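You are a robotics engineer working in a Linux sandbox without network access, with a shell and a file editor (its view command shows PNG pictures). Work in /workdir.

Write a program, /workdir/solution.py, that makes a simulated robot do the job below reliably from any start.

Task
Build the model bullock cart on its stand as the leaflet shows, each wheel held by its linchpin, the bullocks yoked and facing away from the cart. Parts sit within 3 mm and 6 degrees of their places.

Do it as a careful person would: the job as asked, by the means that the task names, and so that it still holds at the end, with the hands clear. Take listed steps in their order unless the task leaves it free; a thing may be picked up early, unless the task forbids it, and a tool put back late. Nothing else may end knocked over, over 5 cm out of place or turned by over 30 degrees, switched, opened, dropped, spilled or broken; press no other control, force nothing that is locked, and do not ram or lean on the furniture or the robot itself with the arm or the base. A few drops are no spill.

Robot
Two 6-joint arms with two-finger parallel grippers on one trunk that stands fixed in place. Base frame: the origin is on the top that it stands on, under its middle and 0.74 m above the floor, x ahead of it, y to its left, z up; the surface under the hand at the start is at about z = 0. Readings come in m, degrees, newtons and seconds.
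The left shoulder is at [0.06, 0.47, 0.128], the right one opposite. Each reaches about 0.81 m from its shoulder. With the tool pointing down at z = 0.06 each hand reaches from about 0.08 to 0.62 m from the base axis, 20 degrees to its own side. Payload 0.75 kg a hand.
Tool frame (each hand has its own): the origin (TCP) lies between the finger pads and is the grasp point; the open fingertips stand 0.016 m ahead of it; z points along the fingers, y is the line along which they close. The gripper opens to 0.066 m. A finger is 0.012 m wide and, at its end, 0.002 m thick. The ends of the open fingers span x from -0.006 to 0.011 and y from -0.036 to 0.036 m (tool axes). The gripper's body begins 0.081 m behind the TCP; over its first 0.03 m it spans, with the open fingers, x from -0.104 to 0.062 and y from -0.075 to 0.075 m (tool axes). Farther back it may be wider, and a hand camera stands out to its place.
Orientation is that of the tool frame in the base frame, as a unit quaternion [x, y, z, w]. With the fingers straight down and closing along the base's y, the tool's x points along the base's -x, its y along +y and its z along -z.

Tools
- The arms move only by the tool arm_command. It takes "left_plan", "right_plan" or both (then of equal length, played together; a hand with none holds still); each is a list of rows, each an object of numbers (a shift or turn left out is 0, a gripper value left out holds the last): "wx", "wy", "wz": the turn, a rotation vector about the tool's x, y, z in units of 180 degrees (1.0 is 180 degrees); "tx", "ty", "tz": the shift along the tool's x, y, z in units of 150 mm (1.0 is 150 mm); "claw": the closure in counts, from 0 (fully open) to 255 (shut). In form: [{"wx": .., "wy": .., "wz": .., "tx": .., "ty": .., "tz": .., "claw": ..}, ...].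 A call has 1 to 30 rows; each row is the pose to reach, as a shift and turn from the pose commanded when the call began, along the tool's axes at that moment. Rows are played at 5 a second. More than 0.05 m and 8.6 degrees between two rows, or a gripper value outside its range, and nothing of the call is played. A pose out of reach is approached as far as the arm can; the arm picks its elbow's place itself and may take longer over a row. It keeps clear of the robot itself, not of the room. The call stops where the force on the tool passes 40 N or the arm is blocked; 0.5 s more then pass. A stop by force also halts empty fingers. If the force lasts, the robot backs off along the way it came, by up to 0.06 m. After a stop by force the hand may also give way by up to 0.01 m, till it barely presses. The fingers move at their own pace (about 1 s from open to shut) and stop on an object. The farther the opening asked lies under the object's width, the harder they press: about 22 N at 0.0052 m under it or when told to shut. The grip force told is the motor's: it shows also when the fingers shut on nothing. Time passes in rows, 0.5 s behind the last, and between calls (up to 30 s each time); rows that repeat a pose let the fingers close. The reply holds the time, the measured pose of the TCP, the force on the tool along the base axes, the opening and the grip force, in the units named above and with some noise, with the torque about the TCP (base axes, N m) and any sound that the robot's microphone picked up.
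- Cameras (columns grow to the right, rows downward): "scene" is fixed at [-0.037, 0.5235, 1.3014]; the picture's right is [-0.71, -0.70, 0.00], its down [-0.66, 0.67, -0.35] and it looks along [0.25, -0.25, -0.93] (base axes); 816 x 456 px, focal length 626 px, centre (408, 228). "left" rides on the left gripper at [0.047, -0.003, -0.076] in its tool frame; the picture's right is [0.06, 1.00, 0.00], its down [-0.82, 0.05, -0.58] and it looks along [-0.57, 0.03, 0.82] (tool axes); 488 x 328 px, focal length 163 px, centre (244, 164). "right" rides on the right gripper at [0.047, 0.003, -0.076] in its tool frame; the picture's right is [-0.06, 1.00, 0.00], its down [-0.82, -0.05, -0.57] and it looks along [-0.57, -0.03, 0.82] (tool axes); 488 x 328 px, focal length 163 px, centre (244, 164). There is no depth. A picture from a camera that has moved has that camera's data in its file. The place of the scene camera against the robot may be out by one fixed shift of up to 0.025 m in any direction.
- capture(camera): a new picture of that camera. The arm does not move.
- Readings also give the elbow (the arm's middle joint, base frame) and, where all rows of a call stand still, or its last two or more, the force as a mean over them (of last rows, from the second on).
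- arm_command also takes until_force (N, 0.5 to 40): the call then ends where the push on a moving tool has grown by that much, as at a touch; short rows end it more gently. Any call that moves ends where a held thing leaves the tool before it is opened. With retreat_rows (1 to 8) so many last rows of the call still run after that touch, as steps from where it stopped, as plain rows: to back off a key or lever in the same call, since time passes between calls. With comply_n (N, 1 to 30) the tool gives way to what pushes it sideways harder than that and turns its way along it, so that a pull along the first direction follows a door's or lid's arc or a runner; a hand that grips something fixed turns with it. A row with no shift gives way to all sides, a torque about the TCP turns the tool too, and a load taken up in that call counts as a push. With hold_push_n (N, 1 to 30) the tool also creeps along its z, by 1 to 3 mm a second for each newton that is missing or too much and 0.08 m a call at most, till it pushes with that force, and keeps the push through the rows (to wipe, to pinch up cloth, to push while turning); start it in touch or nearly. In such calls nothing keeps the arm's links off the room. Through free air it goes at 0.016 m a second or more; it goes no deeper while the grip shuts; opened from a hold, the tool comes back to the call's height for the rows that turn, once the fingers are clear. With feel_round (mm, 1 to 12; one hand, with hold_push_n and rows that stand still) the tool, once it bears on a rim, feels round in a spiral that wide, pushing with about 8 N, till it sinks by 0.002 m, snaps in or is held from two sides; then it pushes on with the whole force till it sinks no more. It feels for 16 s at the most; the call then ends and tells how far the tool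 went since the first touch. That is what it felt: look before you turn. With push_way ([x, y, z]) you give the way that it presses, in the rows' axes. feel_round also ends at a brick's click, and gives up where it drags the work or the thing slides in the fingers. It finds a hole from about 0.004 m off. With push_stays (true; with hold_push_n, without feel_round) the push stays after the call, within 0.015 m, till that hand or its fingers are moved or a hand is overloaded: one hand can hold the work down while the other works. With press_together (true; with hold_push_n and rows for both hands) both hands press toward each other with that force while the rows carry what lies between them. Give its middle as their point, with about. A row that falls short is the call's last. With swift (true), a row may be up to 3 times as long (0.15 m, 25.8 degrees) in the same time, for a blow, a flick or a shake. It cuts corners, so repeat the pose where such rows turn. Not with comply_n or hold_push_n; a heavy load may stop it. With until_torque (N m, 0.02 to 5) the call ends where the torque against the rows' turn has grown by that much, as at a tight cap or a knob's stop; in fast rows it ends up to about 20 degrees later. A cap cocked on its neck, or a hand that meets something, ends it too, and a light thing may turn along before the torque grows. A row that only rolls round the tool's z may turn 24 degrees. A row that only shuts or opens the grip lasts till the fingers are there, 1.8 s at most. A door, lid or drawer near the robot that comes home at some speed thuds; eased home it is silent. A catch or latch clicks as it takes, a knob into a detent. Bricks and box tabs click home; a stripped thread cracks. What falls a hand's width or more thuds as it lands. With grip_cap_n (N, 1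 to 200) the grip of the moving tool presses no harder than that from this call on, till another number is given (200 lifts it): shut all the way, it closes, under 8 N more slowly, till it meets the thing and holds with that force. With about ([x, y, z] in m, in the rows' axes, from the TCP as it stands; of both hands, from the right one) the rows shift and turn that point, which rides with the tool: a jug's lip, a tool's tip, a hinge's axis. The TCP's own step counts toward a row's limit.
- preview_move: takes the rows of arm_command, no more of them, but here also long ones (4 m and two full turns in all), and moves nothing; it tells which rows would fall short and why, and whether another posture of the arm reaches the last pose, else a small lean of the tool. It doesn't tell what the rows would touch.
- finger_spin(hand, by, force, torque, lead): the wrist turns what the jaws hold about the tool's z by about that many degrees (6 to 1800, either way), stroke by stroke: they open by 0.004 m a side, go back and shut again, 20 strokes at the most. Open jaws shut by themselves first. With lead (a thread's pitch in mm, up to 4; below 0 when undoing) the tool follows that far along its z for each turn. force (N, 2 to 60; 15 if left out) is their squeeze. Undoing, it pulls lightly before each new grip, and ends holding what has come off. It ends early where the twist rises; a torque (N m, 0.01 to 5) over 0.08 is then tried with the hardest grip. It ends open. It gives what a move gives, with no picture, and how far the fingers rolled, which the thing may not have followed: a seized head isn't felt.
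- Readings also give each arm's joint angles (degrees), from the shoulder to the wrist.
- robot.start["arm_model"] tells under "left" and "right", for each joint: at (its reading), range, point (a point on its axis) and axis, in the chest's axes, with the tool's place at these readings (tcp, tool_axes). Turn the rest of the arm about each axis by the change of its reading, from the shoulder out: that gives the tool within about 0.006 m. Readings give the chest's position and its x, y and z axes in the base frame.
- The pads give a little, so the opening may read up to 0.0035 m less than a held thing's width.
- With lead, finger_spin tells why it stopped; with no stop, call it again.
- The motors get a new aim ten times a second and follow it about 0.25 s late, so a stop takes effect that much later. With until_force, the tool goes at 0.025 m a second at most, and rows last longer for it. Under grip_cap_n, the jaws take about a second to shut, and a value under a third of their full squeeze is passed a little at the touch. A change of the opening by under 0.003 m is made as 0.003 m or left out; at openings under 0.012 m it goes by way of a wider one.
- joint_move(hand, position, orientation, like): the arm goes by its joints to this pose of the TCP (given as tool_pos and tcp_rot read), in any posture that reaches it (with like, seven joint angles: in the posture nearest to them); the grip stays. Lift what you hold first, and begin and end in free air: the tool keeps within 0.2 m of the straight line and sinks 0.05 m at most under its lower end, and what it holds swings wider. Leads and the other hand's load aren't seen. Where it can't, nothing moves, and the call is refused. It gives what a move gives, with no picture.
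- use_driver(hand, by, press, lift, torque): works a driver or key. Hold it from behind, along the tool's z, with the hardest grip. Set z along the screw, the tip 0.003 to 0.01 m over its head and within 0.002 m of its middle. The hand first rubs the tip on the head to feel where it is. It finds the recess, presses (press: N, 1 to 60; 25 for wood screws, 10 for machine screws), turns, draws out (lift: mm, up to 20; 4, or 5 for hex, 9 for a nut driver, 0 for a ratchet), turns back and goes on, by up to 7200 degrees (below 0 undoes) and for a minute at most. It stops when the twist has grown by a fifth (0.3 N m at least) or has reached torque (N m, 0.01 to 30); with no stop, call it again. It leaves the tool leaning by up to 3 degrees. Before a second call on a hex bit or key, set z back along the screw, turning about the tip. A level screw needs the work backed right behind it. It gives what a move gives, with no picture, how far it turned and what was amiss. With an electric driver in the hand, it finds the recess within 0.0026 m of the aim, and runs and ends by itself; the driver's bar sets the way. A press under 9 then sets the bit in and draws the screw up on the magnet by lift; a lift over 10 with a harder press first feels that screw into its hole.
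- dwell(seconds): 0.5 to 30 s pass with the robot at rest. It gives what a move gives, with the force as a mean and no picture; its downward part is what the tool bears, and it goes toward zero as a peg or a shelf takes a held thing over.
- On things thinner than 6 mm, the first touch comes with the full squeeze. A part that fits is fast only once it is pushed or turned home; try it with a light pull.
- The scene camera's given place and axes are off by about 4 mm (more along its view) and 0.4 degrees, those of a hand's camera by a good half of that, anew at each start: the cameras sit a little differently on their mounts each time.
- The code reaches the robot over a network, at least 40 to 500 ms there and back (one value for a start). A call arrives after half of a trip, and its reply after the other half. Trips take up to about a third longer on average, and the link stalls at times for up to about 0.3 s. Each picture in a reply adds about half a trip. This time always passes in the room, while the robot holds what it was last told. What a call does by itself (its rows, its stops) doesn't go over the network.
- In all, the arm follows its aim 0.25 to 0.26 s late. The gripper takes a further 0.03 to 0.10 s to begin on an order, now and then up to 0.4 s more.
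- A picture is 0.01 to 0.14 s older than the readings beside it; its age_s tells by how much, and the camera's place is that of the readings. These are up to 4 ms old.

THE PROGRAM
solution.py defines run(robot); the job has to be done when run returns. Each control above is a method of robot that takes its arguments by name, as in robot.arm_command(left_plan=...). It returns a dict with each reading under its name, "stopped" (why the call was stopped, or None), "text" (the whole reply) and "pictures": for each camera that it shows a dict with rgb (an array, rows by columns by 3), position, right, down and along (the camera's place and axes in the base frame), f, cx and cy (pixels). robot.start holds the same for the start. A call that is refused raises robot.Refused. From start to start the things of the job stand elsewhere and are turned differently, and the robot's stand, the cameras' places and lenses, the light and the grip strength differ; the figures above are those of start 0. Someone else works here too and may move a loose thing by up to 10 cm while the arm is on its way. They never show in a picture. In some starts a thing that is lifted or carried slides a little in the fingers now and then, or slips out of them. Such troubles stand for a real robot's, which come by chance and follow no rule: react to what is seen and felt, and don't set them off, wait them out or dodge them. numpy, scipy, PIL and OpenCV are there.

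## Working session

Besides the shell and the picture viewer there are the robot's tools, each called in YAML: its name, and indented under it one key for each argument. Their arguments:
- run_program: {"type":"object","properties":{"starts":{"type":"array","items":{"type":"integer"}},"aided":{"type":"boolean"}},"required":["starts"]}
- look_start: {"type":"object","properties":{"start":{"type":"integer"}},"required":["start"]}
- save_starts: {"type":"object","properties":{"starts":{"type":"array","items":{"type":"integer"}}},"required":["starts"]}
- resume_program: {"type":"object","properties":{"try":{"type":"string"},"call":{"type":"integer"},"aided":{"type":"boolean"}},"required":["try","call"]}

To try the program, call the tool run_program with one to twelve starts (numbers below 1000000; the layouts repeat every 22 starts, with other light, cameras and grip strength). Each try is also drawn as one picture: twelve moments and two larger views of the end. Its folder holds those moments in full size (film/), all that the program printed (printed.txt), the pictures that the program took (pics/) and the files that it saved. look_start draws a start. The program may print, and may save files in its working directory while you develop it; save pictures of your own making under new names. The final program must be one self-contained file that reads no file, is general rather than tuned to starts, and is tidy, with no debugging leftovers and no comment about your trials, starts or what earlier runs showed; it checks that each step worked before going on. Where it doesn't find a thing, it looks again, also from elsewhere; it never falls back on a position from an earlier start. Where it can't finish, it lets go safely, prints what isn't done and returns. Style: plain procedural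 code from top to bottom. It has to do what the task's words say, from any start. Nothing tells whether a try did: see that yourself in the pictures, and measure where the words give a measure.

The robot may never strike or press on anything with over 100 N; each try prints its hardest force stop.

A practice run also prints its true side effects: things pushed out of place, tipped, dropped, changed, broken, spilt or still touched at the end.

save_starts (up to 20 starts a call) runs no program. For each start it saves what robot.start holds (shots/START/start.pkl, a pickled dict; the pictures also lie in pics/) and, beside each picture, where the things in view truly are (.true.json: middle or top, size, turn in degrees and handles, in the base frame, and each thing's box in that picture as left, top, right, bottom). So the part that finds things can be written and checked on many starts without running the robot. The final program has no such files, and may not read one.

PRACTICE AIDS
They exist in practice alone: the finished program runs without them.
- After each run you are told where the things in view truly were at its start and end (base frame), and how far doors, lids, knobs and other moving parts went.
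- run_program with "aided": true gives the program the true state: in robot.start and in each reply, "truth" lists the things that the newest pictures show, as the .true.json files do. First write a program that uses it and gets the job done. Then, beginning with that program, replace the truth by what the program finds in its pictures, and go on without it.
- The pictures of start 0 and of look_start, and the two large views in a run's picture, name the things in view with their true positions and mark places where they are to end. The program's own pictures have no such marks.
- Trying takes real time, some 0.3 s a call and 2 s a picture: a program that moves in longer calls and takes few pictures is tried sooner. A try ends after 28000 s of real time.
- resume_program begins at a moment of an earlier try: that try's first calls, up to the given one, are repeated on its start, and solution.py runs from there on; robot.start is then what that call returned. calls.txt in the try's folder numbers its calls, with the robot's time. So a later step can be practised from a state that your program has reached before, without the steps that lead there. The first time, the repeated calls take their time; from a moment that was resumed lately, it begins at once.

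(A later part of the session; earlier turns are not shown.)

```bash
cd /workdir; cat src/p7_planning.py
```

```text
# ---------------------------------------------------------------- the parts and how they may be held


def grips(point, closing, toward, width, leans, depth, cost=0.0, spare=14):
    """Ways to pinch a point, so far behind the fingertips, with the tool leaning about the closing line."""
    found = []
    for lean, s in itertools.product(leans, SIDES):
        ahead = apply(turn(closing, lean * DEG), toward)
        axes = np.c_[np.cross(s * closing, ahead), s * closing, ahead]
        tool = frame(np.array(point) * MM, axes) @ frame((depth * Z - TIP) * MM)
        found.append(Record(tool=tool, width=width * MM, spare=spare * MM, cost=cost))
    return found


def opening(grip):
    return min(grip.width + grip.spare, FULL_GAP)


ROUND = [turn(Z, angle * DEG) for angle in range(0, 360, 15)]
HALF_TURN = [frame(), turn(Z, np.pi)]
UP, OVER = (0, 0, 0), (90, 0, 0)
LEANS = range(-60, 61, 15)

# twins: turns after which a part looks the same. rests: turns (degrees) in which it may lie.
# feet: points that enter its seat first. depth: how far they go in. tolerance: how well they are aimed.
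# hover: from how far above the seat it is lowered. All in millimetres.
KINDS = {
    "wheel": Record(
        twins=ROUND + [turn(Y, np.pi) @ spin for spin in ROUND], rests=[UP, OVER],
        feet=[(0, 0, 0)], depth=35.5, tolerance=0.7, hover=0,
        grips=grips((0, 36.5, 0), Z, -Y, 5.2, [0], 23.5, 0, 17) + grips((0, 0, 7), Y, -Z, 20.5, [0], 3, 1.5, 10)),
    "pin": Record(
        twins=ROUND, rests=[UP, OVER], feet=[(0, 0, 0)], depth=12.5, tolerance=0.3, hover=38,
        grips=grips((0, 0, 29), Y, -Z, 11.5, [0, 15, 30], 6, 0, 10) + grips((0, 0, 29), Y, -Z, 11.5, [45, 55], 3, 0.5, 9)
        + grips((0, 0, 29), Y, -Z, 11.5, [70, 90, 105], 3, 0.3, 8) + grips((0, 0, 14), Y, -Z, 5.5, [70, 90, 110], 3.5, 0.5, 8)
        + [grip for x in (-2.5, 0, 2.5) for grip in grips((x, 0, 18.5), Z, Y, 37, [0], 3, 1.0 + abs(x) / 8, 10)]),
    "bullock": Record(
        twins=[frame()], rests=[UP, OVER, (-90, 0, 0)], feet=[(-30, 0, 0), (30, 0, 0)], depth=8, tolerance=0.27, hover=15,
        grips=grips((-8, 0, 52), Y, -Z, 25.5, LEANS, 6) + grips((10, 0, 52), Y, -Z, 23, [0, 15, 30, 45, 60], 5, 0.7)
        + grips((-18, 0, 52), Y, -Z, 23, [0, -15, -30, -45, -60], 5, 0.7)
        + [grip for s in SIDES for grip in grips((-8, 0, 52), unit(Y + 0.25 * s * Z), unit(0.25 * s * Y - Z), 26,
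                                                 range(-30, 31, 15), 8, 0.8)
           + grips((-8, 0, 52), Z, s * Y, 33, [-20, 0, 20], 5, 1.5) + grips((0, 0, 4), X, s * Y, 59, [0], 4, 2)]),
    "bed": Record(
        twins=[frame()], rests=[UP, (180, 0, 0)], feet=[(x, 0, 0) for x in PEGS_X], depth=11.5, tolerance=0.45, hover=22,
        grips=grips((-14, 0, 7), Y, -Z, 56, LEANS, 5) + grips((25, 0, 7), Y, -Z, 11.8, [0, 30, 60], 5, 1.5)
        + grips((-45, 0, 5), Y, Z, 56, [0], 4, 1)),
    "rail": Record(
        twins=HALF_TURN, rests=[UP, OVER], feet=[(-42, 0, 0), (42, 0, 0)], depth=8, tolerance=0.27, hover=15,
        grips=[grip for x in (0, 13, 26, 38) for grip in grips((x, 0, 40), Y, -Z, 4.7, LEANS, 9, x / 50)]
        + [grip for x in (-25, 25) for grip in grips((x, 0, 21.4), Z, Y, 42.5, [0], 1, 1, 10)]),
    "doll": Record(
        twins=ROUND, rests=[UP, OVER], feet=[(0, 0, 0)], depth=8, tolerance=0.5, hover=15,
        grips=grips((0, 0, 21), Y, -Z, 14, [0, 15, 30, 45, 60], 4) + grips((0, 0, 18), Y, -Z, 14, [75, 90], 3.5, 0.3)
        + grips((0, 0, 7), Y, -Z, 14, [90, 110], 3.5, 0.5)),
    "yoke": Record(
        twins=HALF_TURN + [frame(10 * MM * Z) @ turn(axis, np.pi) for axis in (X, Y)], rests=[UP, (0, 90, 0)],
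        feet=[(0, 0, 0)], depth=14, tolerance=0.45, hover=15,
        grips=grips((0, 0, 6), X, -Z, 13, [0, 15, 30, 45], 4) + grips((0, 25, 6), X, -Z, 13, LEANS, 4, 0.5)
        + grips((0, 30, 5), Z, X, 10, [-30, 0, 30], 4, 1)),
}


def new_part(name, kind, form, base, place, way=Z):
    """A part with its seat on a base; way is the direction in which it would come off."""
    part = new_thing(name, form, KINDS[kind].twins, KINDS[kind].rests)
    part.kind, part.base, part.way = KINDS[kind], base, way
    part.done, part.askew, part.tries = False, False, 0
    part.seat = frame(np.array(place) * MM) @ turn(X, np.pi / 2 if kind == "wheel" else 0)
    part.feet, part.depth, part.tolerance = np.array(part.kind.feet) * MM, part.kind.depth * MM, part.kind.tolerance * MM
    part.blind = np.array([blindness(part, grip) for grip in part.kind.grips])
    return part


def blindness(part, grip):
    """A cost for a grip with which the hand's own camera cannot tell where the part's feet are."""
    arm = world.arms[0]
    view = inv(grip.tool @ arm.camera.pose)
    slope = outline(arm.lens, part.form, view, [(hand_shape(grip.width), inv(arm.camera.pose))]).slope
    carry = adjoint(grip.tool @ frame(TIP * MM))
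    doubt = inv(inv(carry @ SLIPPED @ carry.T) + slope.T @ slope / (1 + len(slope) / 50))
    feet = [adjoint(frame(-foot))[:2] for foot in part.feet]
    return 0.8 * np.log1p(max(np.trace(foot @ doubt @ foot.T) for foot in feet) ** 0.5 / part.tolerance)


def list_things():
    """The things of the job; the parts come in the leaflet's order."""
    stand, world.leaflet = new_thing("stand", STAND), new_thing("leaflet", LEAFLET)
    world.landmarks = [stand, new_thing("first board", BOARD, HALF_TURN), new_thing("second board", BOARD, HALF_TURN)]
    sides = (("left", 1), ("right", -1))
    parts = [new_part(side + " wheel", "wheel", WHEEL, stand, (AXLE_X, 44.3 * s, AXLE_Z), s * Y) for side, s in sides]
    parts += [new_part(side + " linchpin", "pin", PIN, stand, (AXLE_X, PIN_Y * s, 50.5)) for side, s in sides]
    parts += [new_part(coat + " bullock", "bullock", bullock(coat), stand, (72, y, 8))
              for coat, y in (("white", -32), ("black", 32))]
    bed = new_part("bed", "bed", BED, stand, (0, 0, 68))
    parts += [bed] + [new_part(side + " rail", "rail", RAIL, bed, (-75, 22 * s, 4)) for side, s in sides]
    parts += [new_part("doll", "doll", DOLL, bed, (-14, 0, 4)), new_part("yoke", "yoke", YOKE, bed, (YOKE_X, 0, 12))]
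    world.stand, world.bed, world.parts = stand, bed, parts


def nearest_seat(part):
    pose, seats = relative(part.base, part)[0], part.seat @ part.twins
    return seats[(seats[:, :3, :3] * pose[:3, :3]).sum((1, 2)).argmax()]


def misfit(part):
    """How far a part is out of its seat along its way and across it, and by what angle it is turned."""
    pose, seat = relative(part.base, part)[0], nearest_seat(part)
    off = apply(pose, part.form.middle) - apply(seat, part.form.middle)
    turned = to_twist(inv(seat) @ pose)[3:]
    out = off @ part.way
    return out, norm(off - out * part.way), norm(turned[:2] if len(part.twins) >= len(ROUND) else turned)


def is_seated(part):
    out, across, angle = misfit(part)
    if part.form is PIN:
        return bool(abs(out) < 2.4 * MM and across < 3.5 * MM and angle < 14 * DEG)
    return bool(max(abs(out), across) < 2.4 * MM and angle < max(4.8 * DEG, 3 * MM / part.form.radius))


def is_on_axle(part):
    out, across, _ = misfit(part)
    return part.way[2] == 0 and abs(out) < part.depth - 3 * MM and across < 4 * MM


# ---------------------------------------------------------------- planning

STAND_OFF, LET_GO, PASS_COST = 18 * MM, 7 * MM, 2.5


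def crowding(clear, least):
    """A cost for balls that are close to something; infinite if one is closer than least."""
    nearest = clear.min(-1)
    cost = np.log1p(np.exp(-np.maximum(clear, 0) / (1.5 * MM)).sum(-1) / 4) + np.clip(2 - nearest / MM, 0, 2)
    return np.where(nearest < least, np.inf, cost)


def cheapest(costs, count):
    return np.argsort(costs)[:min(count, np.isfinite(costs).sum())]


def reach_costs(arm, scene, tools, gap, way):
    """For each of some tool poses, what it costs to have the hand there and to leave along a way."""
    cover, costs = hand_balls(gap), np.full(len(tools), np.inf)
    rough = np.maximum(strain(arm, tools), strain(arm, frame(1.4 * way) @ tools)) + 1 + tools[:, 2, 2]
    rough += np.maximum(norm(tools[:, :3, 3] - SHOULDER[arm.side], axis=1) - 0.56, 0) / 0.04
    best = cheapest(rough, 300)
    best = best[cheapest(rough[best] + crowding(clearances(scene, tools[best], cover[::7]), 0.5 * MM), 10)]
    costs[best] = rough[best]
    for part, least, weight in ((0, 0.5 * MM, 1), (0.2, 1 * MM, 0.4), (0.5, 1.2 * MM, 0.4), (1, 1.2 * MM, 0.4)):
        best = best[np.isfinite(costs[best])]
        costs[best] += weight * crowding(clearances(scene, frame(way * part) @ tools[best], cover), least)
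    return costs


def seat_costs(arm, part, grip, scene):
    base = place_of(part.base)
    way = base[:3, :3] @ part.way * (part.depth + STAND_OFF)
    return grip.cost + reach_costs(arm, scene, base @ part.seat @ part.twins @ grip.tool, grip.width + LET_GO, way)


@lru_cache(200)
def pass_costs(kind, give):
    """For each grip and twin, what it costs to take a part from a hand that has the grip give."""
    scene = Record(tree=cKDTree(hand_balls(give.width + LET_GO)[:, :3]), slabs=[])
    costs = np.full((len(kind.grips), len(kind.twins)), np.inf)
    for row, take in zip(costs, kind.grips):
        tools = inv(give.tool) @ np.array(kind.twins) @ take.tool
        apart = tools[:, 2, 2] < np.cos(55 * DEG)
        if apart.any():
            clear = clearances(scene, tools[apart], hand_balls(opening(take))[::2], -9)
            clear[:, -len(PALM_BALLS) // 2:] -= 12 * MM
            row[apart] = PASS_COST + take.cost + crowding(clear, 2.5 * MM) + 0.3 * abs(tools[apart, 2, 2] + 0.2)
    return costs


def costs_to_finish(part, passes):
    """For each arm and grip, the cost of seating the part after at most so many hand-overs."""
    scene, grips = obstacles(part), part.kind.grips
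    costs = {arm: part.blind + [seat_costs(arm, part, grip, scene).min() for grip in grips] for arm in world.arms}
    for _ in range(passes):
        steps = np.array([pass_costs(part.kind, give).min(1) for give in grips])
        costs = {arm: np.minimum(costs[arm], (steps + costs[arm.other]).min(1)) for arm in world.arms}
    return costs


def vary(costs, part):
    """After failures, the choice is left more and more to chance."""
    return costs + world.chance.uniform(0, min(0.5 * part.tries, 2), np.shape(costs))


def grip_like(grip, tool):
    return Record(tool=tool, width=grip.width, spare=grip.spare, cost=grip.cost)


def pick_options(arm, part, grip, skews, scene, way):
    """The costs of a grip on each twin, true or a little askew; the part turns to fit as the fingers shut."""
    most, pivot = min(12 * DEG, 4 * MM / grip.width), frame((TIP - 3 * Z) * MM)
    turns = world.chance.uniform(-1, 1, (1 + skews, 3)) * (most, 8 * DEG, most)
    turns[0] = 0
    tools = np.vstack([part.twins @ grip.tool @ pivot @ from_twist(np.r_[0, 0, 0, t]) @ inv(pivot) for t in turns])
    costs = reach_costs(arm, scene, place_of(part) @ tools, opening(grip), way) + grip.cost
    costs = vary(costs + np.repeat(norm(turns, axis=1), len(part.twins)) / (12 * DEG), part)
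    return [(costs[k], grip_like(grip, tools[k])) for k in cheapest(costs, 10)]


def plan_pick(part, way):
    """The arm and the grip with which to take a part that lies still."""
    scene = obstacles()
    small = part.form.radius < 0.03
    for passes, skews, limit in ((0, 0, PASS_COST + 2), (2, 12 * (small or part.tries > 2), np.inf)):
        finish = costs_to_finish(part, passes)
        options = [(cost + min(finish[arm][g], 15), arm, option, g, cost)
                   for arm in world.arms for g, grip in enumerate(part.kind.grips)
                   for cost, option in pick_options(arm, part, grip, skews, scene, way)]
        for k, (cost, arm, grip, g, own) in enumerate(sorted(options, key=lambda option: option[0])[:150]):
            inward = (SHOULDER[arm.side] - middle_of(part)) * (1, 1, 0)
            tool = frame(3 * MM * unit(inward)) @ place_of(part) @ grip.tool
            if cost < limit and (norm(inward) > 0.21 or allowed(arm, tool, opening(grip))):
                note("plan", part.name, arm.side, g, "rank", k, len(options), own, cost, passes, tool[:3, 2])
                return arm, grip
    raise Setback("no way to take the " + part.name)


def grip_of(arm):
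    return Record(tool=inv(arm.held.pose), width=arm.gap + 0.7 * MM, cost=0)


def plan_held(arm, part):
    """Either the pose in which to seat a held part, or else the grip with which the other hand is to take it."""
    grip = grip_of(arm)
    seats = vary(seat_costs(arm, part, grip, obstacles()) + blindness(part, grip), part)
    if seats.min() > PASS_COST + 2:
        passes = vary(pass_costs(part.kind, grip) + costs_to_finish(part, 2)[arm.other][:, None], part)
        g, t = np.unravel_index(passes.argmin(), passes.shape)
        note("held", seats.min(), passes.min(), g, t)
        if passes.min() < seats.min():
            return None, grip_like(part.kind.grips[g], part.twins[t] @ part.kind.grips[g].tool)
    if np.isinf(seats.min()):
        raise Setback("no way to seat the " + part.name)
    note("seat", arm.side, seats.min(), (place_of(part.base) @ part.seat @ part.twins[seats.argmin()] @ grip.tool)[:3, 2])
    return part.seat @ part.twins[seats.argmin()], None


def meeting_places(giver, part, grip):
    """Poses of a held part, the best first, at which the other hand can take it with a grip."""
    count = 20000
    poses = np.tile(frame(), (count, 1, 1))
    poses[:, :3, :3] = Rotation.random(count, random_state=world.chance).as_matrix()
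    poses[:, :3, 3] = world.chance.uniform((0.24, -0.08, 0.14), (0.38, 0.08, 0.22), (count, 3))
    gives, takes = poses @ inv(part.pose), poses @ grip.tool
    facing = (takes[:, 1, 2] - gives[:, 1, 2]) * np.sign(SHOULDER[giver.side][1])
    costs = strain(giver, gives) + strain(giver.other, takes) - facing + 0.5 * (gives[:, 2, 2] + takes[:, 2, 2])
    costs += 0.1 * abs(joints_at(giver.side, gives) - giver.joints).max(1)
    best, scene = cheapest(costs, 60), obstacles()
    clear = np.minimum(room(scene, gives[best], load_balls(giver), 0.05),
                       room(scene, takes[best], hand_balls(opening(grip)), 0.05))
    return poses[best[clear > 20 * MM]]


def resting_places(arm, part):
    """Tool poses, the best first, that would leave a held part lying on a free place on a board."""
    chance, scene, poses = world.chance, obstacles(), []
    for _ in range(3000):
        spot = apply(place_of(chance.choice(world.landmarks[1:])), np.r_[chance.uniform(-0.08, 0.08, 2), 0.017])
        poses.append(frame(spot) @ turn(Z, chance.uniform(0, 7)) @ chance.choice(part.rests) @ chance.choice(part.twins))
    poses = np.array(poses)
    poses = poses[room(scene, frame(22 * MM * Z) @ poses, part.cover[::9]) > 20 * MM]
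    tools = poses @ inv(part.pose)
    return tools[cheapest(reach_costs(arm, scene, tools, arm.gap + LET_GO, 30 * MM * Z), 3)]
```

```bash
cd /workdir; cat src/p8_actions.py src/p8x_pins.py src/p9_job.py
```

```text
# ---------------------------------------------------------------- taking, passing and seating a part

FINGERTIPS = np.array([TIP]) * MM


def lose(arm):
    part, arm.held = arm.held, None
    attach(part, None)
    part.known = False


def watch(arm, size, watcher=None):
    """Measures how the part lies in the hand, with the hand's own camera and perhaps the other's."""
    part = arm.held
    if arm.gap < 0.8 * MM:
        lose(arm)
        raise Setback("the %s has slipped out of the fingers" % part.name)
    disturb(part, size)
    before = part.pose
    seen = watcher and look(watcher, part)
    seen = look(arm, part, 0 if seen else 0.65) or seen
    slid = to_twist(frame(-TIP * MM) @ part.pose @ inv(before) @ frame(TIP * MM)) * U6
    if norm(slid[:3]) > 2 or norm(slid[3:]) > 5: note("SLID", part.name, slid, -place_of(arm)[2, :3])
    return seen


def confirm(body):
    """Makes sure of where a thing is, and looks for it if it is not where it was."""
    if not (body.known and (inspect(body) or inspect(body))):
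        say("looking for", body.name)
        find(body, [])
        inspect(body)


def close_on(arm, part, grip, way):
    """Brings the open hand in along a way to a grip on the part, and shuts it."""
    def tool(out):
        return frame(way * out) @ place_of(part) @ grip.tool

    set_gap(arm, opening(grip))
    travel(arm, tool(1.3))
    if look(arm, part) is False:
        raise Setback("the %s is not where it was" % part.name)
    try:
        settle(arm, line_between(arm, tool(1.3), tool(0.8)), FINGERTIPS, 0.6, 1.5 * MM, 3)
        if look(arm, part) is False:
            raise Setback("the %s is not where it was" % part.name)
        for _ in range(3):
            line = line_between(arm, tool(0.9), tool(0))
            if off_line(arm, line, FINGERTIPS, 0.8) < 1.1 * MM:
                break
            settle(arm, line, FINGERTIPS, 0.8, 0.7 * MM, 5)
            look(arm, part)
        note("at grip", to_twist(inv(tool(0)) @ place_of(arm)) * U6)
        set_gap(arm, 0)
        note("gap", arm.gap / MM, grip.width / MM)
        if not max(grip.width - 5 * MM, 1 * MM) < arm.gap < grip.width + 3 * MM:
            set_gap(arm, opening(grip))
            raise Setback("the fingers missed the " + part.name)
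    except Setback:
        shift(arm, way)
        disturb(part, 1)
        raise
    attach(part, arm)
    arm.held = part


def let_go(arm, way):
    """Opens the fingers a little and draws them off along a way; upward, at first by the shoulder alone."""
    set_gap(arm, arm.gap + LET_GO + 1 * MM)
    arm.held = None
    if unit(way)[2] > 0.99:
        follow(arm, arm.joints - np.outer((0, 5, 10, 14), dip(arm, place_of(arm))))
    shift(arm, way)


def set_down(arm):
    """Lays what a hand holds on a free place, to be found again later."""
    park(arm.other)
    for tool in resting_places(arm, arm.held):
        if travel_to_any(arm, [frame(25 * MM * Z) @ tool]):
            follow(arm, line_between(arm, place_of(arm), tool))
            break
    lose(arm)
    let_go(arm, 30 * MM * Z)


def pick(part):
    way = Z * 28 * MM
    arm, grip = plan_pick(part, way)
    park(arm.other)
    close_on(arm, part, grip, way)
    if is_on_axle(part):
        part.goal = nearest_seat(part)
        push_home(arm, part, line_between(arm, place_of(arm), tool_for(part, -1 * MM), 2.5 * MM), None)
        release(arm, part, None)
    else:
        shift(arm, way)
        watch(arm, 1.2)
        note("lifted", to_twist(inv(grip.tool) @ inv(part.pose)) * U6, arm.gap / MM)


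def hand_over(giver, part, grip):
    taker, places = giver.other, meeting_places(giver, part, grip)
    if not len(places):
        raise Setback("no place to pass the " + part.name)
    park(taker)
    travel(giver, places[0] @ inv(part.pose))
    watch(giver, 0.5)
    inspect(part)
    close_on(taker, part, grip, -(places[0] @ grip.tool)[:3, 2] * 25 * MM)
    let_go(giver, -place_of(giver)[:3, 2] * 35 * MM)
    watch(taker, 1.2, giver)
    note("passed", to_twist(inv(grip.tool) @ inv(part.pose)) * U6, taker.gap / MM)


def tool_for(part, out):
    """The pose of the hand that holds a part when that is so far out of its seat."""
    return place_of(part.base) @ frame(part.way * out) @ part.goal @ inv(part.pose)


def show(arm, part):
    """Holds a part out in the open, where the other hand's camera measures how it lies in the fingers."""
    seated = tool_for(part, 0)
    about = frame(-apply(seated @ part.pose, part.form.middle))
    tools = frame((0.3, 0.17 * SHOULDER[arm.side][1], 0.18)) @ np.array(ROUND) @ about @ seated
    costs = strain(arm, tools) + 0.4 * abs(joints_at(arm.side, tools) - joints_at(arm.side, seated)).max(1)
    park(arm.other)
    travel_to_any(arm, tools[cheapest(costs, 4)])
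    watch(arm, 0.5)
    seen = 0
    for attempt in range(5):
        if inspect(part):
            seen += 1
        elif not seen:
            watch(arm, attempt)
        note("shown", seen, vagueness(part, arm, part.feet) / MM)
        if seen and vagueness(part, arm, part.feet) < part.tolerance * (0.7 + 0.3 * seen):
            break
    park(arm.other)
    if not seen:
        raise Setback("the %s cannot be made out in the hand" % part.name)


def way_in(arm, part, spare):
    """Lines of readings: one that ends just before the seat, and one on from there a little way into it."""
    if part.way[2] == 0:
        before = tool_for(part, part.depth + (3 + spare) * MM)
        return (line_between(arm, tool_for(part, part.depth + STAND_OFF), before, 3 * MM),
                line_between(arm, before, tool_for(part, part.depth - 13 * MM), 2.5 * MM))
    # Going down by the shoulder alone leaves the other joints where they have settled.
    tool = tool_for(part, part.depth - 0.7 * MM)
    rim, down = readings_for(arm, tool), dip(arm, tool)
    heights = np.r_[part.kind.hover, np.arange(part.kind.hover - 5, -1, -3.3) + 5][:-1]
    return rim - np.outer(np.r_[heights, 5] + spare, down), rim + np.outer((-4, -2, 0, 1.5, 3), down)


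def aim(arm, part, watcher):
    """Brings a part to rest just before its seat. Gives the line on which it is to go in."""
    for attempt in range(6):
        watch(arm, 0.05, watcher)
        before, inside = way_in(arm, part, 0 if attempt else 4)
        feet, doubt = apply(part.pose, part.feet), vagueness(part, arm, part.feet)
        note("aim", off_line(arm, before, feet, 0.1) / MM, "doubt", doubt / MM, vagueness(part, part.base, part.feet) / MM, np.array(misfit(part)) * U6[1:4])
        if max(world.stand.misses, part.base.misses) > 1:
            raise Setback("the %s is not where it was" % part.base.name)
        if part.misses > 2 + part.tries or doubt > (0.8 + 0.2 * part.tries) * MM + 1.5 * part.tolerance:
            raise Setback("the %s has shifted in the fingers" % part.name)
        if attempt == 5 or attempt and off_line(arm, before, feet, 0.1) < part.tolerance * (1 + 0.25 * attempt):
            return inside
        settle(arm, before, feet, 0.1, part.tolerance * (1 if attempt else 3))


def jog(part):
    """Allows for a touch having moved the stand and the part's base."""
    disturb(world.stand, 0.4)
    if part.base is world.bed:
        disturb(world.bed, 0.4)


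def push_home(arm, part, line, watcher):
    """Moves a part along a line, and on into its seat for as long as it follows. Gives how far out it stays."""
    before = min(misfit(part)[0], part.depth)
    for overshoot in (0, 1, 2, 2):
        follow(arm, line)
        jog(part)
        watch(arm, 0.4, watcher)
        out = misfit(part)[0]
        note("entered", np.array(misfit(part)) * U6[1:4], "hand", to_twist(inv(tool_for(part, 0)) @ place_of(arm)) * U6)
        if out < 1.5 * MM or out > before - 1.3 * MM and (part.way[2] or out > part.depth / 2):
            break
        before, end = out, 0.5 * MM if part.way[2] else -overshoot * MM
        line = line_between(arm, place_of(arm), tool_for(part, end), 2.5 * MM)
    return out


def check(part, seen=False):
    """Looks at a part until it is clear whether it sits in its place."""
    for _ in range(4):
        if seen and is_seated(part) and vagueness(part, part.base, [part.form.middle]) < 0.6 * MM:
            break
        seen = inspect(part) or seen
        note("inspected", seen, np.array(misfit(part)) * U6[1:4], vagueness(part, part.base, [part.form.middle]) / MM)
    part.done = bool(seen) and part.misses < 2 and is_seated(part)
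    part.askew = part.done and part.form is PIN and not straighten(part)


def release(arm, part, watcher):
    attach(part, part.base)
    sink = np.r_[part.way * misfit(part)[0], 0, 0, 0]
    let_go(arm, Z * 20 * MM)
    jog(part)
    disturb(part, 0.6)
    loosen(part, own_doubt(part, np.outer(sink, sink), place_of(part.base)))
    seen = any([look(camera, part) for camera in (arm, watcher) if camera])
    note("released", seen, np.array(misfit(part)) * U6[1:4], vagueness(part, part.base, [part.form.middle]) / MM)
    check(part, seen)
    if not part.done:
        raise Setback("the %s is not in its place" % part.name)


def seat(arm, part, goal):
    part.goal = goal
    show(arm, part)
    travel(arm, tool_for(part, part.depth + STAND_OFF))
    watch(arm, 0.1)
    arm.bound_for = [tool_for(part, part.depth * k) for k in (0, 0.5, 1)]
    views = good_views(arm.other, part, (0.12, 0.2), arm.bound_for[-1] @ inv(place_of(arm)))
    watcher = arm.other if travel_to_any(arm.other, views) else None
    arm.bound_for = []
    checkpoint("standoff")
    for attempt in range(3):
        # After a miss the aim is scattered a little, in case it has a steady error.
        scatter = 0.15 * MM * min(attempt + part.tries, 4)
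        part.goal = frame(np.cross(part.way, world.chance.normal(size=3)) * scatter) @ goal
        out = push_home(arm, part, aim(arm, part, watcher), watcher)
        if out < 0.53 * part.depth:
            return release(arm, part, watcher)
        say("miss", part.name, out / MM)
        shift(arm, place_of(part.base)[:3, :3] @ part.way * (part.depth + 10 * MM - out))
        jog(part)
        disturb(part, 0.2)
    raise Setback("the %s does not go in" % part.name)


# ---------------------------------------------------------------- setting a linchpin upright
# A linchpin has play in its hole and topples across the axle. Once its head has been eased
# a little past the middle, friction holds it there.

HEAD = 28 * MM * Z
ROCKING = adjoint(frame(7.7 * MM * Z)) @ np.r_[0, 0, 0, 5 * DEG * Y]
MOST_LEAN, PAST_MIDDLE = 1.8 * MM, 1.1 * MM
ROUND_HEAD, CLEAR_OF_HEAD = 12.6 * MM, 26 * MM


def lean_of(arm, pin):
    """How far the head of a seated linchpin stands off its hole, toward the front of the cart."""
    for _ in range(3):
        put(pin, pin.seat, spread(0.3, 0.7), world.stand)
        loosen(pin, np.outer(ROCKING, ROCKING))
        if look(arm, pin, 0):
            note("lean", (apply(pin.pose, HEAD) - apply(pin.seat, HEAD)) / MM, vagueness(pin, world.stand, [HEAD]) / MM, true_tilt(pin))
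            return apply(pin.pose, HEAD)[0] - pin.seat[0, 3]
    raise Setback("the %s cannot be made out in its hole" % pin.name)


def plan_nudge(pin):
    """An arm and a pose in the cart's frame with the fingers before and behind the head, the camera outward."""
    tools = np.array([grip.tool for grip in grips(apply(pin.seat, HEAD) / MM, X, -Z, 0, range(-50, 51, 10), 0)])
    inward, scene = tools[:, 1, 0] * pin.seat[1, 3] < 0, obstacles(pin)
    costs = [reach_costs(arm, scene, place_of(world.stand) @ tools, CLEAR_OF_HEAD, 25 * MM * Z) for arm in world.arms]
    costs = vary(np.array(costs) + 1.5 * inward, pin)
    a, t = np.unravel_index(costs.argmin(), costs.shape)
    note("nudge", a, costs[a][t], tools[t][:3, 2], inward[t])
    if np.isinf(costs.min()):
        raise Setback("no way to reach the " + pin.name)
    return world.arms[a], tools[t]


def nudge(arm, pin, tool, side):
    """Shuts the fingers slowly, and not quite, round a place just past the middle from the side the head leans to."""
    for _ in range(6):
        beside = place_of(world.stand) @ frame(-side * PAST_MIDDLE * X) @ tool
        settle(arm, line_between(arm, frame(15 * MM * Z) @ beside, beside), FINGERTIPS, 1, 0.5 * MM, 1)
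        placed_picture(arm, pin)
        off = apply(relative(world.stand, arm)[0], FINGERTIPS)[0] - apply(pin.seat, HEAD)
        if abs(off[0] + side * PAST_MIDDLE) < 0.45 * MM and norm(off) < 3 * MM:
            set_gap(arm, ROUND_HEAD, 10, grip_cap_n=2)
            note("caged", off / MM, arm.gap / MM)
            set_gap(arm, CLEAR_OF_HEAD, grip_cap_n=200)
            return


def straighten(pin):
    """Tells whether a seated linchpin stands upright, after nudging it if need be."""
    for _ in range(3):
        with suppress(Setback):
            arm, tool = plan_nudge(pin)
            above = frame(22 * MM * Z) @ place_of(world.stand) @ tool
            park(arm.other)
            set_gap(arm, CLEAR_OF_HEAD)
            travel(arm, above)
            try:
                for _ in range(6):
                    lean = lean_of(arm, pin)
                    if abs(lean) < MOST_LEAN:
                        return True
                    nudge(arm, pin, tool, np.sign(lean))
            finally:
                follow(arm, line_between(arm, place_of(arm), above))
        say("pin leans")
        pin.tries += 1
    return False


# ---------------------------------------------------------------- the job


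def advance(part):
    """Does the next thing that a part needs."""
    for arm in world.arms:
        if arm.held and arm.held is not part:
            set_down(arm)
    for mark in world.landmarks:
        if mark.misses > 1:
            confirm(mark)
    if part.base is world.bed and world.bed.misses > 1:
        check(world.bed)
    elif part.parent in world.arms:
        goal, grip = plan_held(part.parent, part)
        if grip:
            hand_over(part.parent, part, grip)
        else:
            seat(part.parent, part, goal)
    else:
        confirm(part)
        if is_seated(part):
            attach(part, part.base)
            check(part)
        if not part.done:
            pick(part)


def build():
    """Works through the parts in their order. After every third setback a part is laid down and taken anew."""
    for _ in range(250):
        part = next((part for part in world.parts if not part.done), None)
        if not part:
            return
        try:
            advance(part)
        except Setback as setback:
            say(setback)
            part.tries += 1
            if part.tries > 15:
                raise Defeat(setback) from None
            if part.tries % 3 == 0 and part.parent in world.arms:
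                with suppress(Setback):
                    set_down(part.parent)
        checkpoint(part.name + " done" * part.done)
    raise Defeat("the work makes no headway")


def review():
    """Looks the whole cart over once more."""
    for part in world.parts:
        disturb(part, 0.5)
        with suppress(Setback):
            check(part)
    note("review", [part.name for part in world.parts if not part.done])


def run(robot):
    set_up(robot)
    list_things()
    try:
        survey()
        checkpoint("survey")
        for _ in range(3):
            build()
            review()
            if all(part.done for part in world.parts):
                break
    except (Setback, Defeat) as trouble:
        print("Stopped:", trouble)
    for arm in world.arms:
        with suppress(Setback):
            if arm.held:
                set_down(arm)
    for arm in world.arms * 2:
        with suppress(Setback):
            park(arm)
    left = [part.name for part in world.parts if part.askew or not part.done]
    print("Not in place: " + ", ".join(left) if left else "The cart is built.")
```

```bash
cd /workdir; cat dev/harness.py; cat dev/lib.py; cat w/sub.py; cat w/n.sh; cat w/fin.py; cat dev/stuck.py
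```

```text
"""development only: logging, truth"""
from lib import *
import lib,os
LOG=[]; T0=time.time(); NPIC=[0]; TRUTH={}
np.set_printoptions(precision=2,suppress=True,linewidth=200)
OUT=open('notes.txt','w') if os.getcwd().startswith('/workdir/runs') else sys.stdout
def note(*a):
    OUT.write(f'[{Rob.calls}] '+' '.join(f'{x:.2f}' if isinstance(x,float) else str(x) for x in a)+'\n'); OUT.flush()
def say(*a): note(*a); print(f'[{Rob.calls}]',*[f'{x:.2f}' if isinstance(x,float) else x for x in a])
class Rob:
    calls=0
    def __init__(s,robot): s.r=robot; s.start=robot.start; s.Refused=robot.Refused; s.keep(robot.start)
    def keep(s,r):
        if r.get('truth'):
            s.truth=r['truth']
            for t in r['truth']: TRUTH.setdefault(t['name'],[]).append(t)
    def __getattr__(s,n):
        if n.startswith('__'): raise AttributeError(n)
        def f(**kw):
            r=getattr(s.r,n)(**kw); Rob.calls+=1; s.keep(r)
            if n!='capture': s.last=r
            if r.get('stopped') or 'out of reach' in r.get('text',''): note('!!',n,r.get('stopped'),' '.join(l for l in r['text'].split('\n') if not l.startswith(('left_','right_','chest')))[:400])
            return r
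        return f
def state():
    return dict(span=world.span,doubt=world.doubt.copy(),bodies={b.name:dict(pose=b.pose.copy(),parent=b.parent and b.parent.name,known=b.known,**({k:np.copy(getattr(b,k)) for k in('joints','offsets','lag','command','gap')} if b.side else {}),
        held=b.held.name if b.side and b.held else None,extra={k:v for k,v in vars(b).items() if k in('done','tries','misses','goal')}) for b in world.bodies})
def restore(S):
    world.doubt=S['doubt'].copy(); world.span=S.get('span',(-1,1)); N={b.name:b for b in world.bodies}
    for n,d in S['bodies'].items():
        b=N[{'left board':'first board','right board':'second board'}.get(n,n)]; b.pose=d['pose'].copy(); b.parent=N.get(d['parent']); b.known=d['known']; vars(b).update(d.get('extra',{}))
        if b.side:
            for k in('joints','offsets','lag','command'): setattr(b,k,d[k].copy())
            b.gap=float(d['gap']); b.form=hand_shape(b.gap); b.held=N.get(d['held'])
def checkpoint(tag=''):
    pickle.dump(state(),open(f'cp{Rob.calls}.pkl','wb')); note('CHECKPOINT',Rob.calls,tag,'real %.0f'%(time.time()-T0))
_take=lib.take_picture
def take_picture(arm):
    p=_take(arm); p.n=len(LOG)
    with open('rgb.bin','ab') as f: f.write(p.rgb.astype(np.uint8).tobytes())
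    LOG.append(dict(call=Rob.calls,side=arm.side,f=p.f,centre=p.centre,state=state(),fits=[],truth=getattr(world.robot,'truth',None)))
    return p
def log_try(b,g,ev): pass
lib.log_try=log_try
def log_fit(p,body,fit,good,extra=0):
    if fit: fit.extra=extra
    if not hasattr(p,'n'): return
    if fit:
        LOG[p.n]['fits'].append(Record(name=body.name,uv=fit.edges.uv.astype(np.float32),good=fit.edges.good,ok=good,text=f'{body.name} n{fit.count} s{fit.support:.2f} m{fit.merit:.2f} e{fit.evidence:.1f} x{getattr(fit,"surprise",0):.0f}'+(' WIDE' if np.any(getattr(fit,'extra',0)) else ''),pose=fit.pose))
        if (body not in world.landmarks and not getattr(body,'done',0) and not body.side) or (not good and fit.count>60) or (good and np.any(fit.extra)): note(f' pic{p.n}',p.arm.side[0],LOG[p.n]['fits'][-1].text,'' if good else 'REJECT')
    elif body not in world.landmarks and not getattr(body,'done',0) and not body.side: note(f' pic{p.n}',p.arm.side[0],body.name,'not in view')
def save():
    import resource; note('END real %.0f cpu %.0f rss %d MB'%(time.time()-T0,time.process_time(),resource.getrusage(0).ru_maxrss/1e3)); pickle.dump(LOG,open('log.pkl','wb'))
lib.note=note; lib.log_fit=log_fit; lib.take_picture=take_picture
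def Rz(d): return turn(Z,d*DEG)
def truth_pose(t):
    n=t['name']; c=np.array(t['centre']); y=t.get('yaw',0); up=t.get('tilt',0)<45; f=t.get('foot_top_z',[0])[0]
    at=lambda R,mid:frame(c-R[:3,:3]@np.array(mid)*MM)@R
    if n=='cart stand': return frame(c*[1,1,0])@Rz(y-90)
    if 'board' in n: return frame(c*[1,1,0])@Rz(y+90)
    if n=='cart leaflet': return frame((c[0]-.0965,c[1],0))@Rz(y+90)
    if n=='cart wheel': return at(Rz(y)@turn(X,np.pi/2) if not up else Rz(y),(0,0,0))
    if n=='brass linchpin': return at(Rz(y) if up else Rz(y)@turn(X,np.pi/2),(0,0,18.5))
    if 'doll' in n: return at(Rz(y),(0,0,20.7))
    if 'bullock' in n: return at(Rz(y-90),(10,0,42.7))
    if n=='cart bed': return at(Rz(y-90),(-9.5,0,13))
    if 'rail' in n: return at(Rz(y+90),(0,0,21.5))
    if 'yoke' in n: return at(Rz(y+90),(0,0,5))
lib.say=say; lib.checkpoint=checkpoint
NAMES={'cart stand':['stand'],'cart wheel board':['first board'],'cart body board':['second board'],'cart leaflet':['leaflet'],'cart wheel':['left wheel','right wheel'],'brass linchpin':['left linchpin','right linchpin'],'white toy bullock':['white bullock'],'black toy bullock':['black bullock'],'cart bed':['bed'],'cart side rail':['left rail','right rail'],'green peg doll':['doll'],'cart yoke':['yoke']}
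def init_truth():
    B={b.name:b for b in world.things}
    for n,T in TRUTH.items():
        for t in sorted(T,key=lambda t:t['centre'][1]):
            free=[B[k] for k in NAMES.get(n,[]) if not B[k].known]
            if free and not any(B[k].known and norm(middle_of(B[k])-t['centre'])<.015 for k in NAMES[n]):
                b=free[0]; put(b,truth_pose(t),spread((2,2,.3),(.05,.05,1)) if b in world.landmarks else spread(1.5,1.5))
def calib():
    init_truth()
    for a,pts in zip(world.arms,([(.33,.2,.02),(.35,.42,.02),(.22,.55,.02),(.2,.36,.02),(.35,.1,.02)],[(.35,-.04,.02),(.35,.12,.02),(.3,-.1,.02)])):
        see(take_picture(a),a,0); park(a.other)
        for p in pts:
            V,c=views_of(a,np.array(p),(.22,.3),10,45); travel(a,V[min(5,len(V)-1)]); look(a); init_truth()
        set_gap(a,.02); see(take_picture(a),a,0); set_gap(a,.066)
        note(a.side,a.offsets/DEG,to_twist(inv(MOUNTS[a.side])@a.camera.pose)*U6)
    say('unknown',[b.name for b in world.things if not b.known])
def start_no(): return int(os.getcwd().split('start')[-1])
def survey_truth():
    init_truth()
    for a in world.arms: see(take_picture(a),a,0)
    for a,pts in zip(world.arms,([(.38,.2),(.4,.42),(.22,.55),(.22,.35),(.22,.12)],[(.4,-.02),(.36,-.17),(.22,-.08),(.3,.12)])):
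        park(a.other)
        for p in pts:
            V,c=views_of(a,np.r_[p,.02],(.26,.31),0,35); travel_to_any(a,V[:5]); look(a); init_truth()
        set_gap(a,.02); see(take_picture(a),a,0); set_gap(a,.066)
    say('unknown',[b.name for b in world.things if not b.known])
def resume(robot,run,call):
    """continue lib.run from a checkpoint of an earlier try"""
    def set_up_(r):
        keep=lib.renew_command; lib.renew_command=lambda a:None
        _set_up(Record(start=pickle.load(open('/workdir/shots/0/start.pkl','rb')))); lib.renew_command=keep; world.robot=r
    def survey_():
        restore(pickle.load(open(f'/workdir/runs/{run}/cp{call}.pkl','rb'))); Rob.calls=call
    lib.set_up=set_up_; lib.survey=survey_; lib.run(Rob(robot))
_set_up=lib.set_up

def true_tilt(b):
    T=[t for t in getattr(world.robot,'truth',[]) if b.name in NAMES.get(t['name'],[])]
    if not T: return 'TRUE ?'
    t=min(T,key=lambda t:norm(t['centre']-middle_of(b))); return f"TRUE {t.get('tilt')} {t['centre']}"
lib.true_tilt=true_tilt
def reboot(robot,run,call):
    """state of a checkpoint, without running the job"""
    keep=lib.renew_command; lib.renew_command=lambda a:None
    _set_up(Record(start=pickle.load(open('/workdir/shots/0/start.pkl','rb')))); lib.renew_command=keep; world.robot=Rob(robot); list_things()
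    restore(pickle.load(open(f'/workdir/runs/{run}/cp{call}.pkl','rb'))); Rob.calls=call
    return {b.name:b for b in world.bodies}
def quick(robot,sides=('left',)):
    """calibrate from the truth with a few pictures"""
    set_up(Rob(robot)); list_things(); init_truth(); world.floor=.09
    for a,pts in zip(world.arms,([(.38,.2),(.38,.42),(.25,.55),(.25,.35)],[(.4,-.02),(.36,-.17),(.22,-.08),(.3,.12)])):
        if a.side not in sides: continue
        for gap in (.02,.066): set_gap(a,gap); see(take_picture(a),a,0)
        park(a.other)
        for p in pts:
            V,c=views_of(a,np.r_[p,.02],(.24,.29),0,35); travel_to_any(a,V[:5]); placed_picture(a,None if 0 else a.camera); init_truth()
    world.floor=0
    return {b.name:b for b in world.bodies}
def tr(*names):
    return ' | '.join(f"{t['name'][-8:]} {np.round(np.array(t['centre'])*1e3)} t{t.get('tilt')} y{t.get('yaw')}" for t in world.robot.truth if any(n in t['name'] for n in names))
import glob,pickle,sys,time
for _f in sorted(glob.glob('/workdir/src/p*.py')): exec(compile(open(_f).read(),_f,'exec'))
np.set_printoptions(precision=2,suppress=True,linewidth=200)
U6=np.array([1e3,1e3,1e3,57.3,57.3,57.3])
def mkpic(p):
    R=Rotation.from_matrix(np.array([p['right'],p['down'],p['along']],float).T).as_matrix()
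    return Record(rgb=p['rgb'].astype(np.float32),light=(p['rgb'].astype(np.float32)/255)**2.2,f=p['f'],centre=np.array([p['cx']-.5,p['cy']-.5]),paints={},given=frame(p['position'],R))
def draw(pic,EE,s=2,crop=None,text='',r=None):
    im=cv2.resize(pic.rgb[...,::-1].astype(np.uint8),None,fx=s,fy=s,interpolation=cv2.INTER_CUBIC)
    for E in EE:
        for i,p in enumerate(E.uv):
            ok=E.good[i] if hasattr(E,'good') else None
            cv2.circle(im,tuple(int(round(x)) for x in((p+.5)*s-.5)*16),int(16*(r or 0.5+s/8)),(255,255,0) if ok is None else (0,255,0) if ok else (255,0,255),-1,cv2.LINE_AA,4)
    if crop is not None:
        c=[int(max(0,v)*s) for v in crop]; im=im[c[1]:c[3],c[0]:c[2]].copy()
    if im.size==0: im=np.zeros((20,20,3),np.uint8)
    cv2.putText(im,text,(3,14),0,.5,(0,0,0),3); cv2.putText(im,text,(3,14),0,.5,(255,255,255),1)
    return im
def tile(ims,cols,out='/workdir/w/a.png'):
    ims=list(ims); H=max(i.shape[0] for i in ims); W=max(i.shape[1] for i in ims)
    ims=[cv2.copyMakeBorder(i,0,H-i.shape[0],0,W-i.shape[1],0) for i in ims]
    while len(ims)%cols: ims.append(ims[0]*0)
    cv2.imwrite(out,np.vstack([np.hstack(ims[i:i+cols]) for i in range(0,len(ims),cols)]))
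def zoom(pic,EE,size=380,text='',pad=8,centre=None):
    uv=np.vstack([E.uv for E in (centre or EE)]); c=(uv.min(0)+uv.max(0))/2; h=np.ptp(uv,axis=0).max()/2+pad; s=size/2/h
    M=np.array([[s,0,size/2-s*c[0]],[0,s,size/2-s*c[1]]]); im=cv2.warpAffine(pic.rgb[...,::-1].astype(np.uint8),M,(size,size),flags=cv2.INTER_CUBIC)
    for E in EE:
        for i,p in enumerate(E.uv):
            ok=E.good[i] if hasattr(E,'good') else None
            cv2.circle(im,tuple(int(round(x)) for x in(M@[*p,1])*16),16,(255,255,0) if ok is None else (0,255,0) if ok else (255,0,255),-1,cv2.LINE_AA,4)
    cv2.putText(im,text,(3,14),0,.5,(0,0,0),3); cv2.putText(im,text,(3,14),0,.5,(255,255,255),1)
    return im

def load(run):
    d=sorted(glob.glob(f'/workdir/runs/{run}')or glob.glob(f'/workdir/runs/{run}*'))[-1]; L=pickle.load(open(d+'/log.pkl','rb'))
    if L and 'rgb' not in L[0]:
        M=np.memmap(d+'/rgb.bin',np.uint8,'r').reshape(-1,328,488,3)
        for e,m in zip(L,M): e['rgb']=m
    return L
def sub(f,a,b,n=1):
    f=f if '/' in f else __import__('glob').glob('/workdir/src/'+f+'_*.py')[0]
    s=open(f).read(); assert s.count(a)>=1,(f,a); assert n==0 or s.count(a)==1,('many',f,a); open(f,'w').write(s.replace(a,b))
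def fn(f,name,new):
    """replace a top-level function (with decorators kept)"""
    import re
    f=__import__('glob').glob('/workdir/src/'+f+'_*.py')[0]; s=open(f).read()
    m=re.search(r'^def '+name+r'\(.*?(?=\n\n\n|\n\Z|\Z)',s,re.S|re.M); assert m,name
    if new.strip(): s=s[:m.start()]+new.strip('\n')+s[m.end():]
    else: s=s[:m.start()].rstrip('\n')+s[m.end():]
    open(f,'w').write(s)
# n.sh run from to [grep -v pattern]
D=/workdir/runs/$1; [ -d $D ] || D=$(ls -d /workdir/runs/$1* | tail -1)
awk -F'[][]' -v a=$2 -v b=$3 '/^\[/{c=$2} c>=a&&c<=b' $D/notes.txt | grep -v -E "${4:-ZZZ}" | sed 's/np.float64//g; s/  */ /g; s/ (([0-9.]*), ([0-9.]*))//' | cut -c1-${5:-170}
# fin.py runs: last true misfit of every part, in the stand's frame
import sys; sys.path.insert(0,'/workdir/w')
from rp import *
SEATS={'cart wheel':[(-65,44.5,57.5),(-65,-44.5,57.5)],'brass linchpin':[(-65,60,68.5),(-65,-60,68.5)],'white toy bullock':[(82,-32,51)],'black toy bullock':[(82,32,51)],'cart bed':[(-9.5,0,81)],'cart side rail':[(-75,22,93.5),(-75,-22,93.5)],'green peg doll':[(-14,0,93)],'cart yoke':[(97.6,0,85)]}
for pat in sys.argv[1:]:
  for d in sorted(glob.glob(f'/workdir/runs/{pat}*')):
    if not os.path.exists(d+'/log.pkl'): continue
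    L=pickle.load(open(d+'/log.pkl','rb')); last={}; S=None
    for e in L:
        T=e['truth'] or []; S=([t for t in T if t['name']=='cart stand'] or [S])[0]
        for t in T:
            if t['name'] in SEATS and S:
                c=apply(inv(truth_pose(S)),t['centre'])/MM
                for k,s in enumerate(SEATS[t['name']]):
                    if norm(c-s)<12:
                        yaw=(t['yaw']-S['yaw']+45)%90-45 if t['name'] not in('brass linchpin','green peg doll') else 0
                        last[t['name'],k]=(norm(c-s),t['tilt']%90 if t['tilt']<45 else abs(90-t['tilt']),abs(yaw),e['call'])
    out=[]
    for n,ss in SEATS.items():
        for k in range(len(ss)):
            v=last.get((n,k)); out.append(n.split()[-1][:4]+(' --' if v is None else ' %.1f/%d/%d%s'%(*v[:3],'!' if v[0]>2.9 or max(v[1:3])>5 else '')))
    print(d.split('/')[-1],' '.join(out))
from harness import *
S=Record()
def sunk():
    T=[t for t in world.robot.truth if 'linchpin' in t['name']]
    return min(T,key=lambda t:norm(np.array(t['centre'])-S.at),default=None)
def rep(tag):
    a=world.arms[0]; take_picture(a); r=world.robot.last; t=sunk(); b=[t for t in world.robot.truth if 'wheel board' in t['name']]
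    f=lambda t:f"{np.round(np.array(t['centre'])*1e3).astype(int)} t{t['tilt']} y{t['yaw']:.0f}"
    if t and norm(np.array(t['centre'])-S.at)<.045: S.at=np.array(t['centre'])
    else: t=None
    note(tag,'tip',apply(place_of(a),FINGERTIPS)[0].round(4)*1e3,'gap %.1f'%(a.gap/MM),'F',r['left_force'],'pin',f(t) if t else None,'board',f(b[0]) if b else None)
    return t
def begin(robot):
    B=quick(robot)
    pins=[p for p in world.parts if p.form is PIN and p.known and place_of(p)[2,2]>.9]
    S.pin=max(pins,key=lambda p:middle_of(p)[1]); S.at=middle_of(S.pin); inspect(S.pin); checkpoint('begun'); return S.pin
def refresh():
    """put the pin and the board where they truly are, then look"""
    a=world.arms[0]; pin=S.pin
    if a.held: a.held=None
    rep('refresh'); t=sunk(); put(pin,frame(np.array(t['centre'])-.0185*Z),spread(1.5,.5))
    for t in world.robot.truth:
        if 'wheel board' in t['name']: put(world.landmarks[1],truth_pose(t),spread((1.5,1.5,.3),(.05,.05,.7)))
        if t['name'] in('cart wheel','white toy bullock'):
            b=min(world.parts,key=lambda b:norm(middle_of(b)-t['centre']))
            if b.known: put(b,truth_pose(t),spread(1.5,1.5))
    inspect(pin)
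def hover(point,closing,toward,lean,depth,width=11.5,spare=10):
    a=world.arms[0]; pin=S.pin; base=frame(place_of(pin)[:3,3])
    G=grips(point,closing,toward,width,[lean],depth,0,spare)
    g=min(G,key=lambda g:strain(a,base@g.tool)); return grip_like(g,inv(place_of(pin))@base@g.tool)
def go(tools,**kw):
    a=world.arms[0]; path=[command_for(a,readings_for(a,t)) for t in tools]; return play(a,path+path[-1:],**kw)
def about(c,axis,deg): return frame(c)@turn(axis,deg*DEG)@frame(-c)
def leave():
    a=world.arms[0]; set_gap(a,.03); a.held=None; attach(S.pin,None); shift(a,Z*.04)
```

```bash
cd /workdir; cat w/tab.py; python3 w/tab.py 0 22 | cut -c1-260 | head -50; nproc; free -m
```

```text
import json,glob,sys,pickle
names=set()
for s in range(int(sys.argv[1]),int(sys.argv[2])):
    try: d=pickle.load(open(f'shots/{s}/start.pkl','rb'))
    except: continue
    th={}
    for c in ['scene','left','right']:
        for t in json.load(open(f'shots/{s}/pics/000_{c}.true.json'))['things']:
            th[(t['name'],tuple(t['centre']))]=t; names.add(t['name'])
    o=f'{s:2d} '
    for nm,ab in [('cart stand','S'),('cart wheel board','WB'),('cart body board','BB'),('brass linchpin','P'),('green peg doll','D')]:
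        for k in sorted(th):
            t=th[k]
            if t['name']==nm:
                c=t['centre']
                o+=f"{ab}({c[0]*1e3:.0f},{c[1]*1e3:.0f}"+(f",{c[2]*1e3:.0f} t{t['tilt']}" if ab in 'PD' else '')+f" {t['yaw']:.0f}) "
    print(o)
print(names)
 0 S(328,199 -86) WB(345,450 -90) BB(347,-40 -91) P(191,578,6 t90 168) P(265,470,23 t0 -90) 
 1 S(306,190 -95) WB(345,450 -90) BB(329,-57 -94) P(194,403,6 t90 -180) P(215,528,23 t1 -164) D(219,594,21 t0 -124) 
 2 S(316,207 -85) BB(340,-72 -89) P(195,461,6 t90 5) P(209,560,20 t90 -42) D(233,616,21 t0 3) 
 3 S(325,208 -83) WB(345,450 -90) BB(304,-68 -89) D(398,641,21 t0 108) 
 4 S(344,190 -95) BB(338,-63 -88) P(191,495,6 t90 173) P(292,599,6 t90 34) D(194,544,21 t0 98) 
 5 S(335,168 -88) WB(345,400 -90) BB(287,-108 -79) P(174,415,6 t90 142) P(247,537,6 t90 -101) D(390,543,21 t0 131) 
 6 S(322,146 -90) BB(324,-115 -88) P(195,435,6 t90 -10) P(215,569,6 t90 -89) D(266,593,21 t0 29) 
 7 S(315,193 -89) WB(345,450 -90) BB(336,-62 -86) P(190,601,6 t90 -143) P(265,470,23 t0 -90) D(295,631,21 t0 -43) 
 8 S(313,203 -95) WB(339,447 -89) BB(326,-52 -84) P(258,465,23 t0 -89) P(310,524,20 t2 -15) D(382,611,21 t0 -102) 
 9 S(313,190 -94) BB(306,-61 -93) P(185,470,6 t90 -142) D(265,400,25 t0 -90) 
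10 S(305,194 84) WB(345,450 -90) BB(352,-67 -90) P(173,568,6 t90 2) P(192,439,6 t90 0) D(265,400,25 t0 -90) 
11 S(327,206 -84) BB(342,-74 -87) P(191,428,6 t90 -141) P(194,584,6 t90 -178) D(265,400,25 t0 -90) 
12 S(324,93 -84) BB(297,-162 -89) P(144,342,6 t90 -82) P(187,400,6 t90 -125) D(272,542,21 t0 153) 
13 S(306,157 -94) WB(345,400 -90) BB(346,-102 -90) P(186,348,6 t90 -1) P(194,487,6 t90 -171) D(299,586,21 t0 -120) 
14 S(327,197 -91) WB(334,445 -89) BB(332,-43 -88) P(217,465,20 t0 97) P(236,608,6 t90 -137) D(254,395,25 t0 -89) 
15 S(355,108 -92) BB(307,-165 -90) P(184,348,6 t90 -37) P(271,428,23 t0 -90) D(369,519,21 t0 110) 
16 S(316,101 -94) WB(345,350 -90) BB(343,-160 -94) P(176,335,6 t90 -57) P(265,430,23 t0 -90) D(265,300,25 t0 -90) 
17 S(333,206 -90) WB(309,444 -94) BB(332,-35 -93) P(206,532,20 t0 -178) P(245,397,20 t90 134) D(363,650,21 t0 -80) 
18 S(342,200 -80) WB(345,450 -90) BB(326,-70 -93) P(204,505,20 t90 90) P(219,604,6 t90 -91) D(265,400,25 t0 -90) 
19 S(335,202 -85) BB(319,-65 -82) P(186,409,6 t90 177) P(235,595,6 t90 81) D(194,527,21 t0 45) 
20 S(319,184 -90) BB(310,-76 -90) P(183,457,6 t90 -155) P(191,606,6 t90 -143) D(265,400,25 t0 -90) 
21 S(306,183 -90) BB(309,-74 -92) P(193,476,6 t90 -12) P(221,520,20 t0 51) D(251,627,21 t0 -111) 
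{'cart body board', 'cart side rail', 'cart stand', 'yellow plug', 'white toy bullock', 'cart wheel board', 'yellow lead', 'black toy bullock', 'cart bed', 'cart leaflet', 'green cloth', 'green peg doll', 'cart wheel', 'cart yoke', 'brass linchpin'}
2
               total        used        free      shared  buff/cache   available
Mem:            3984         364        3351          13         502        3620
Swap:              0           0           0
```

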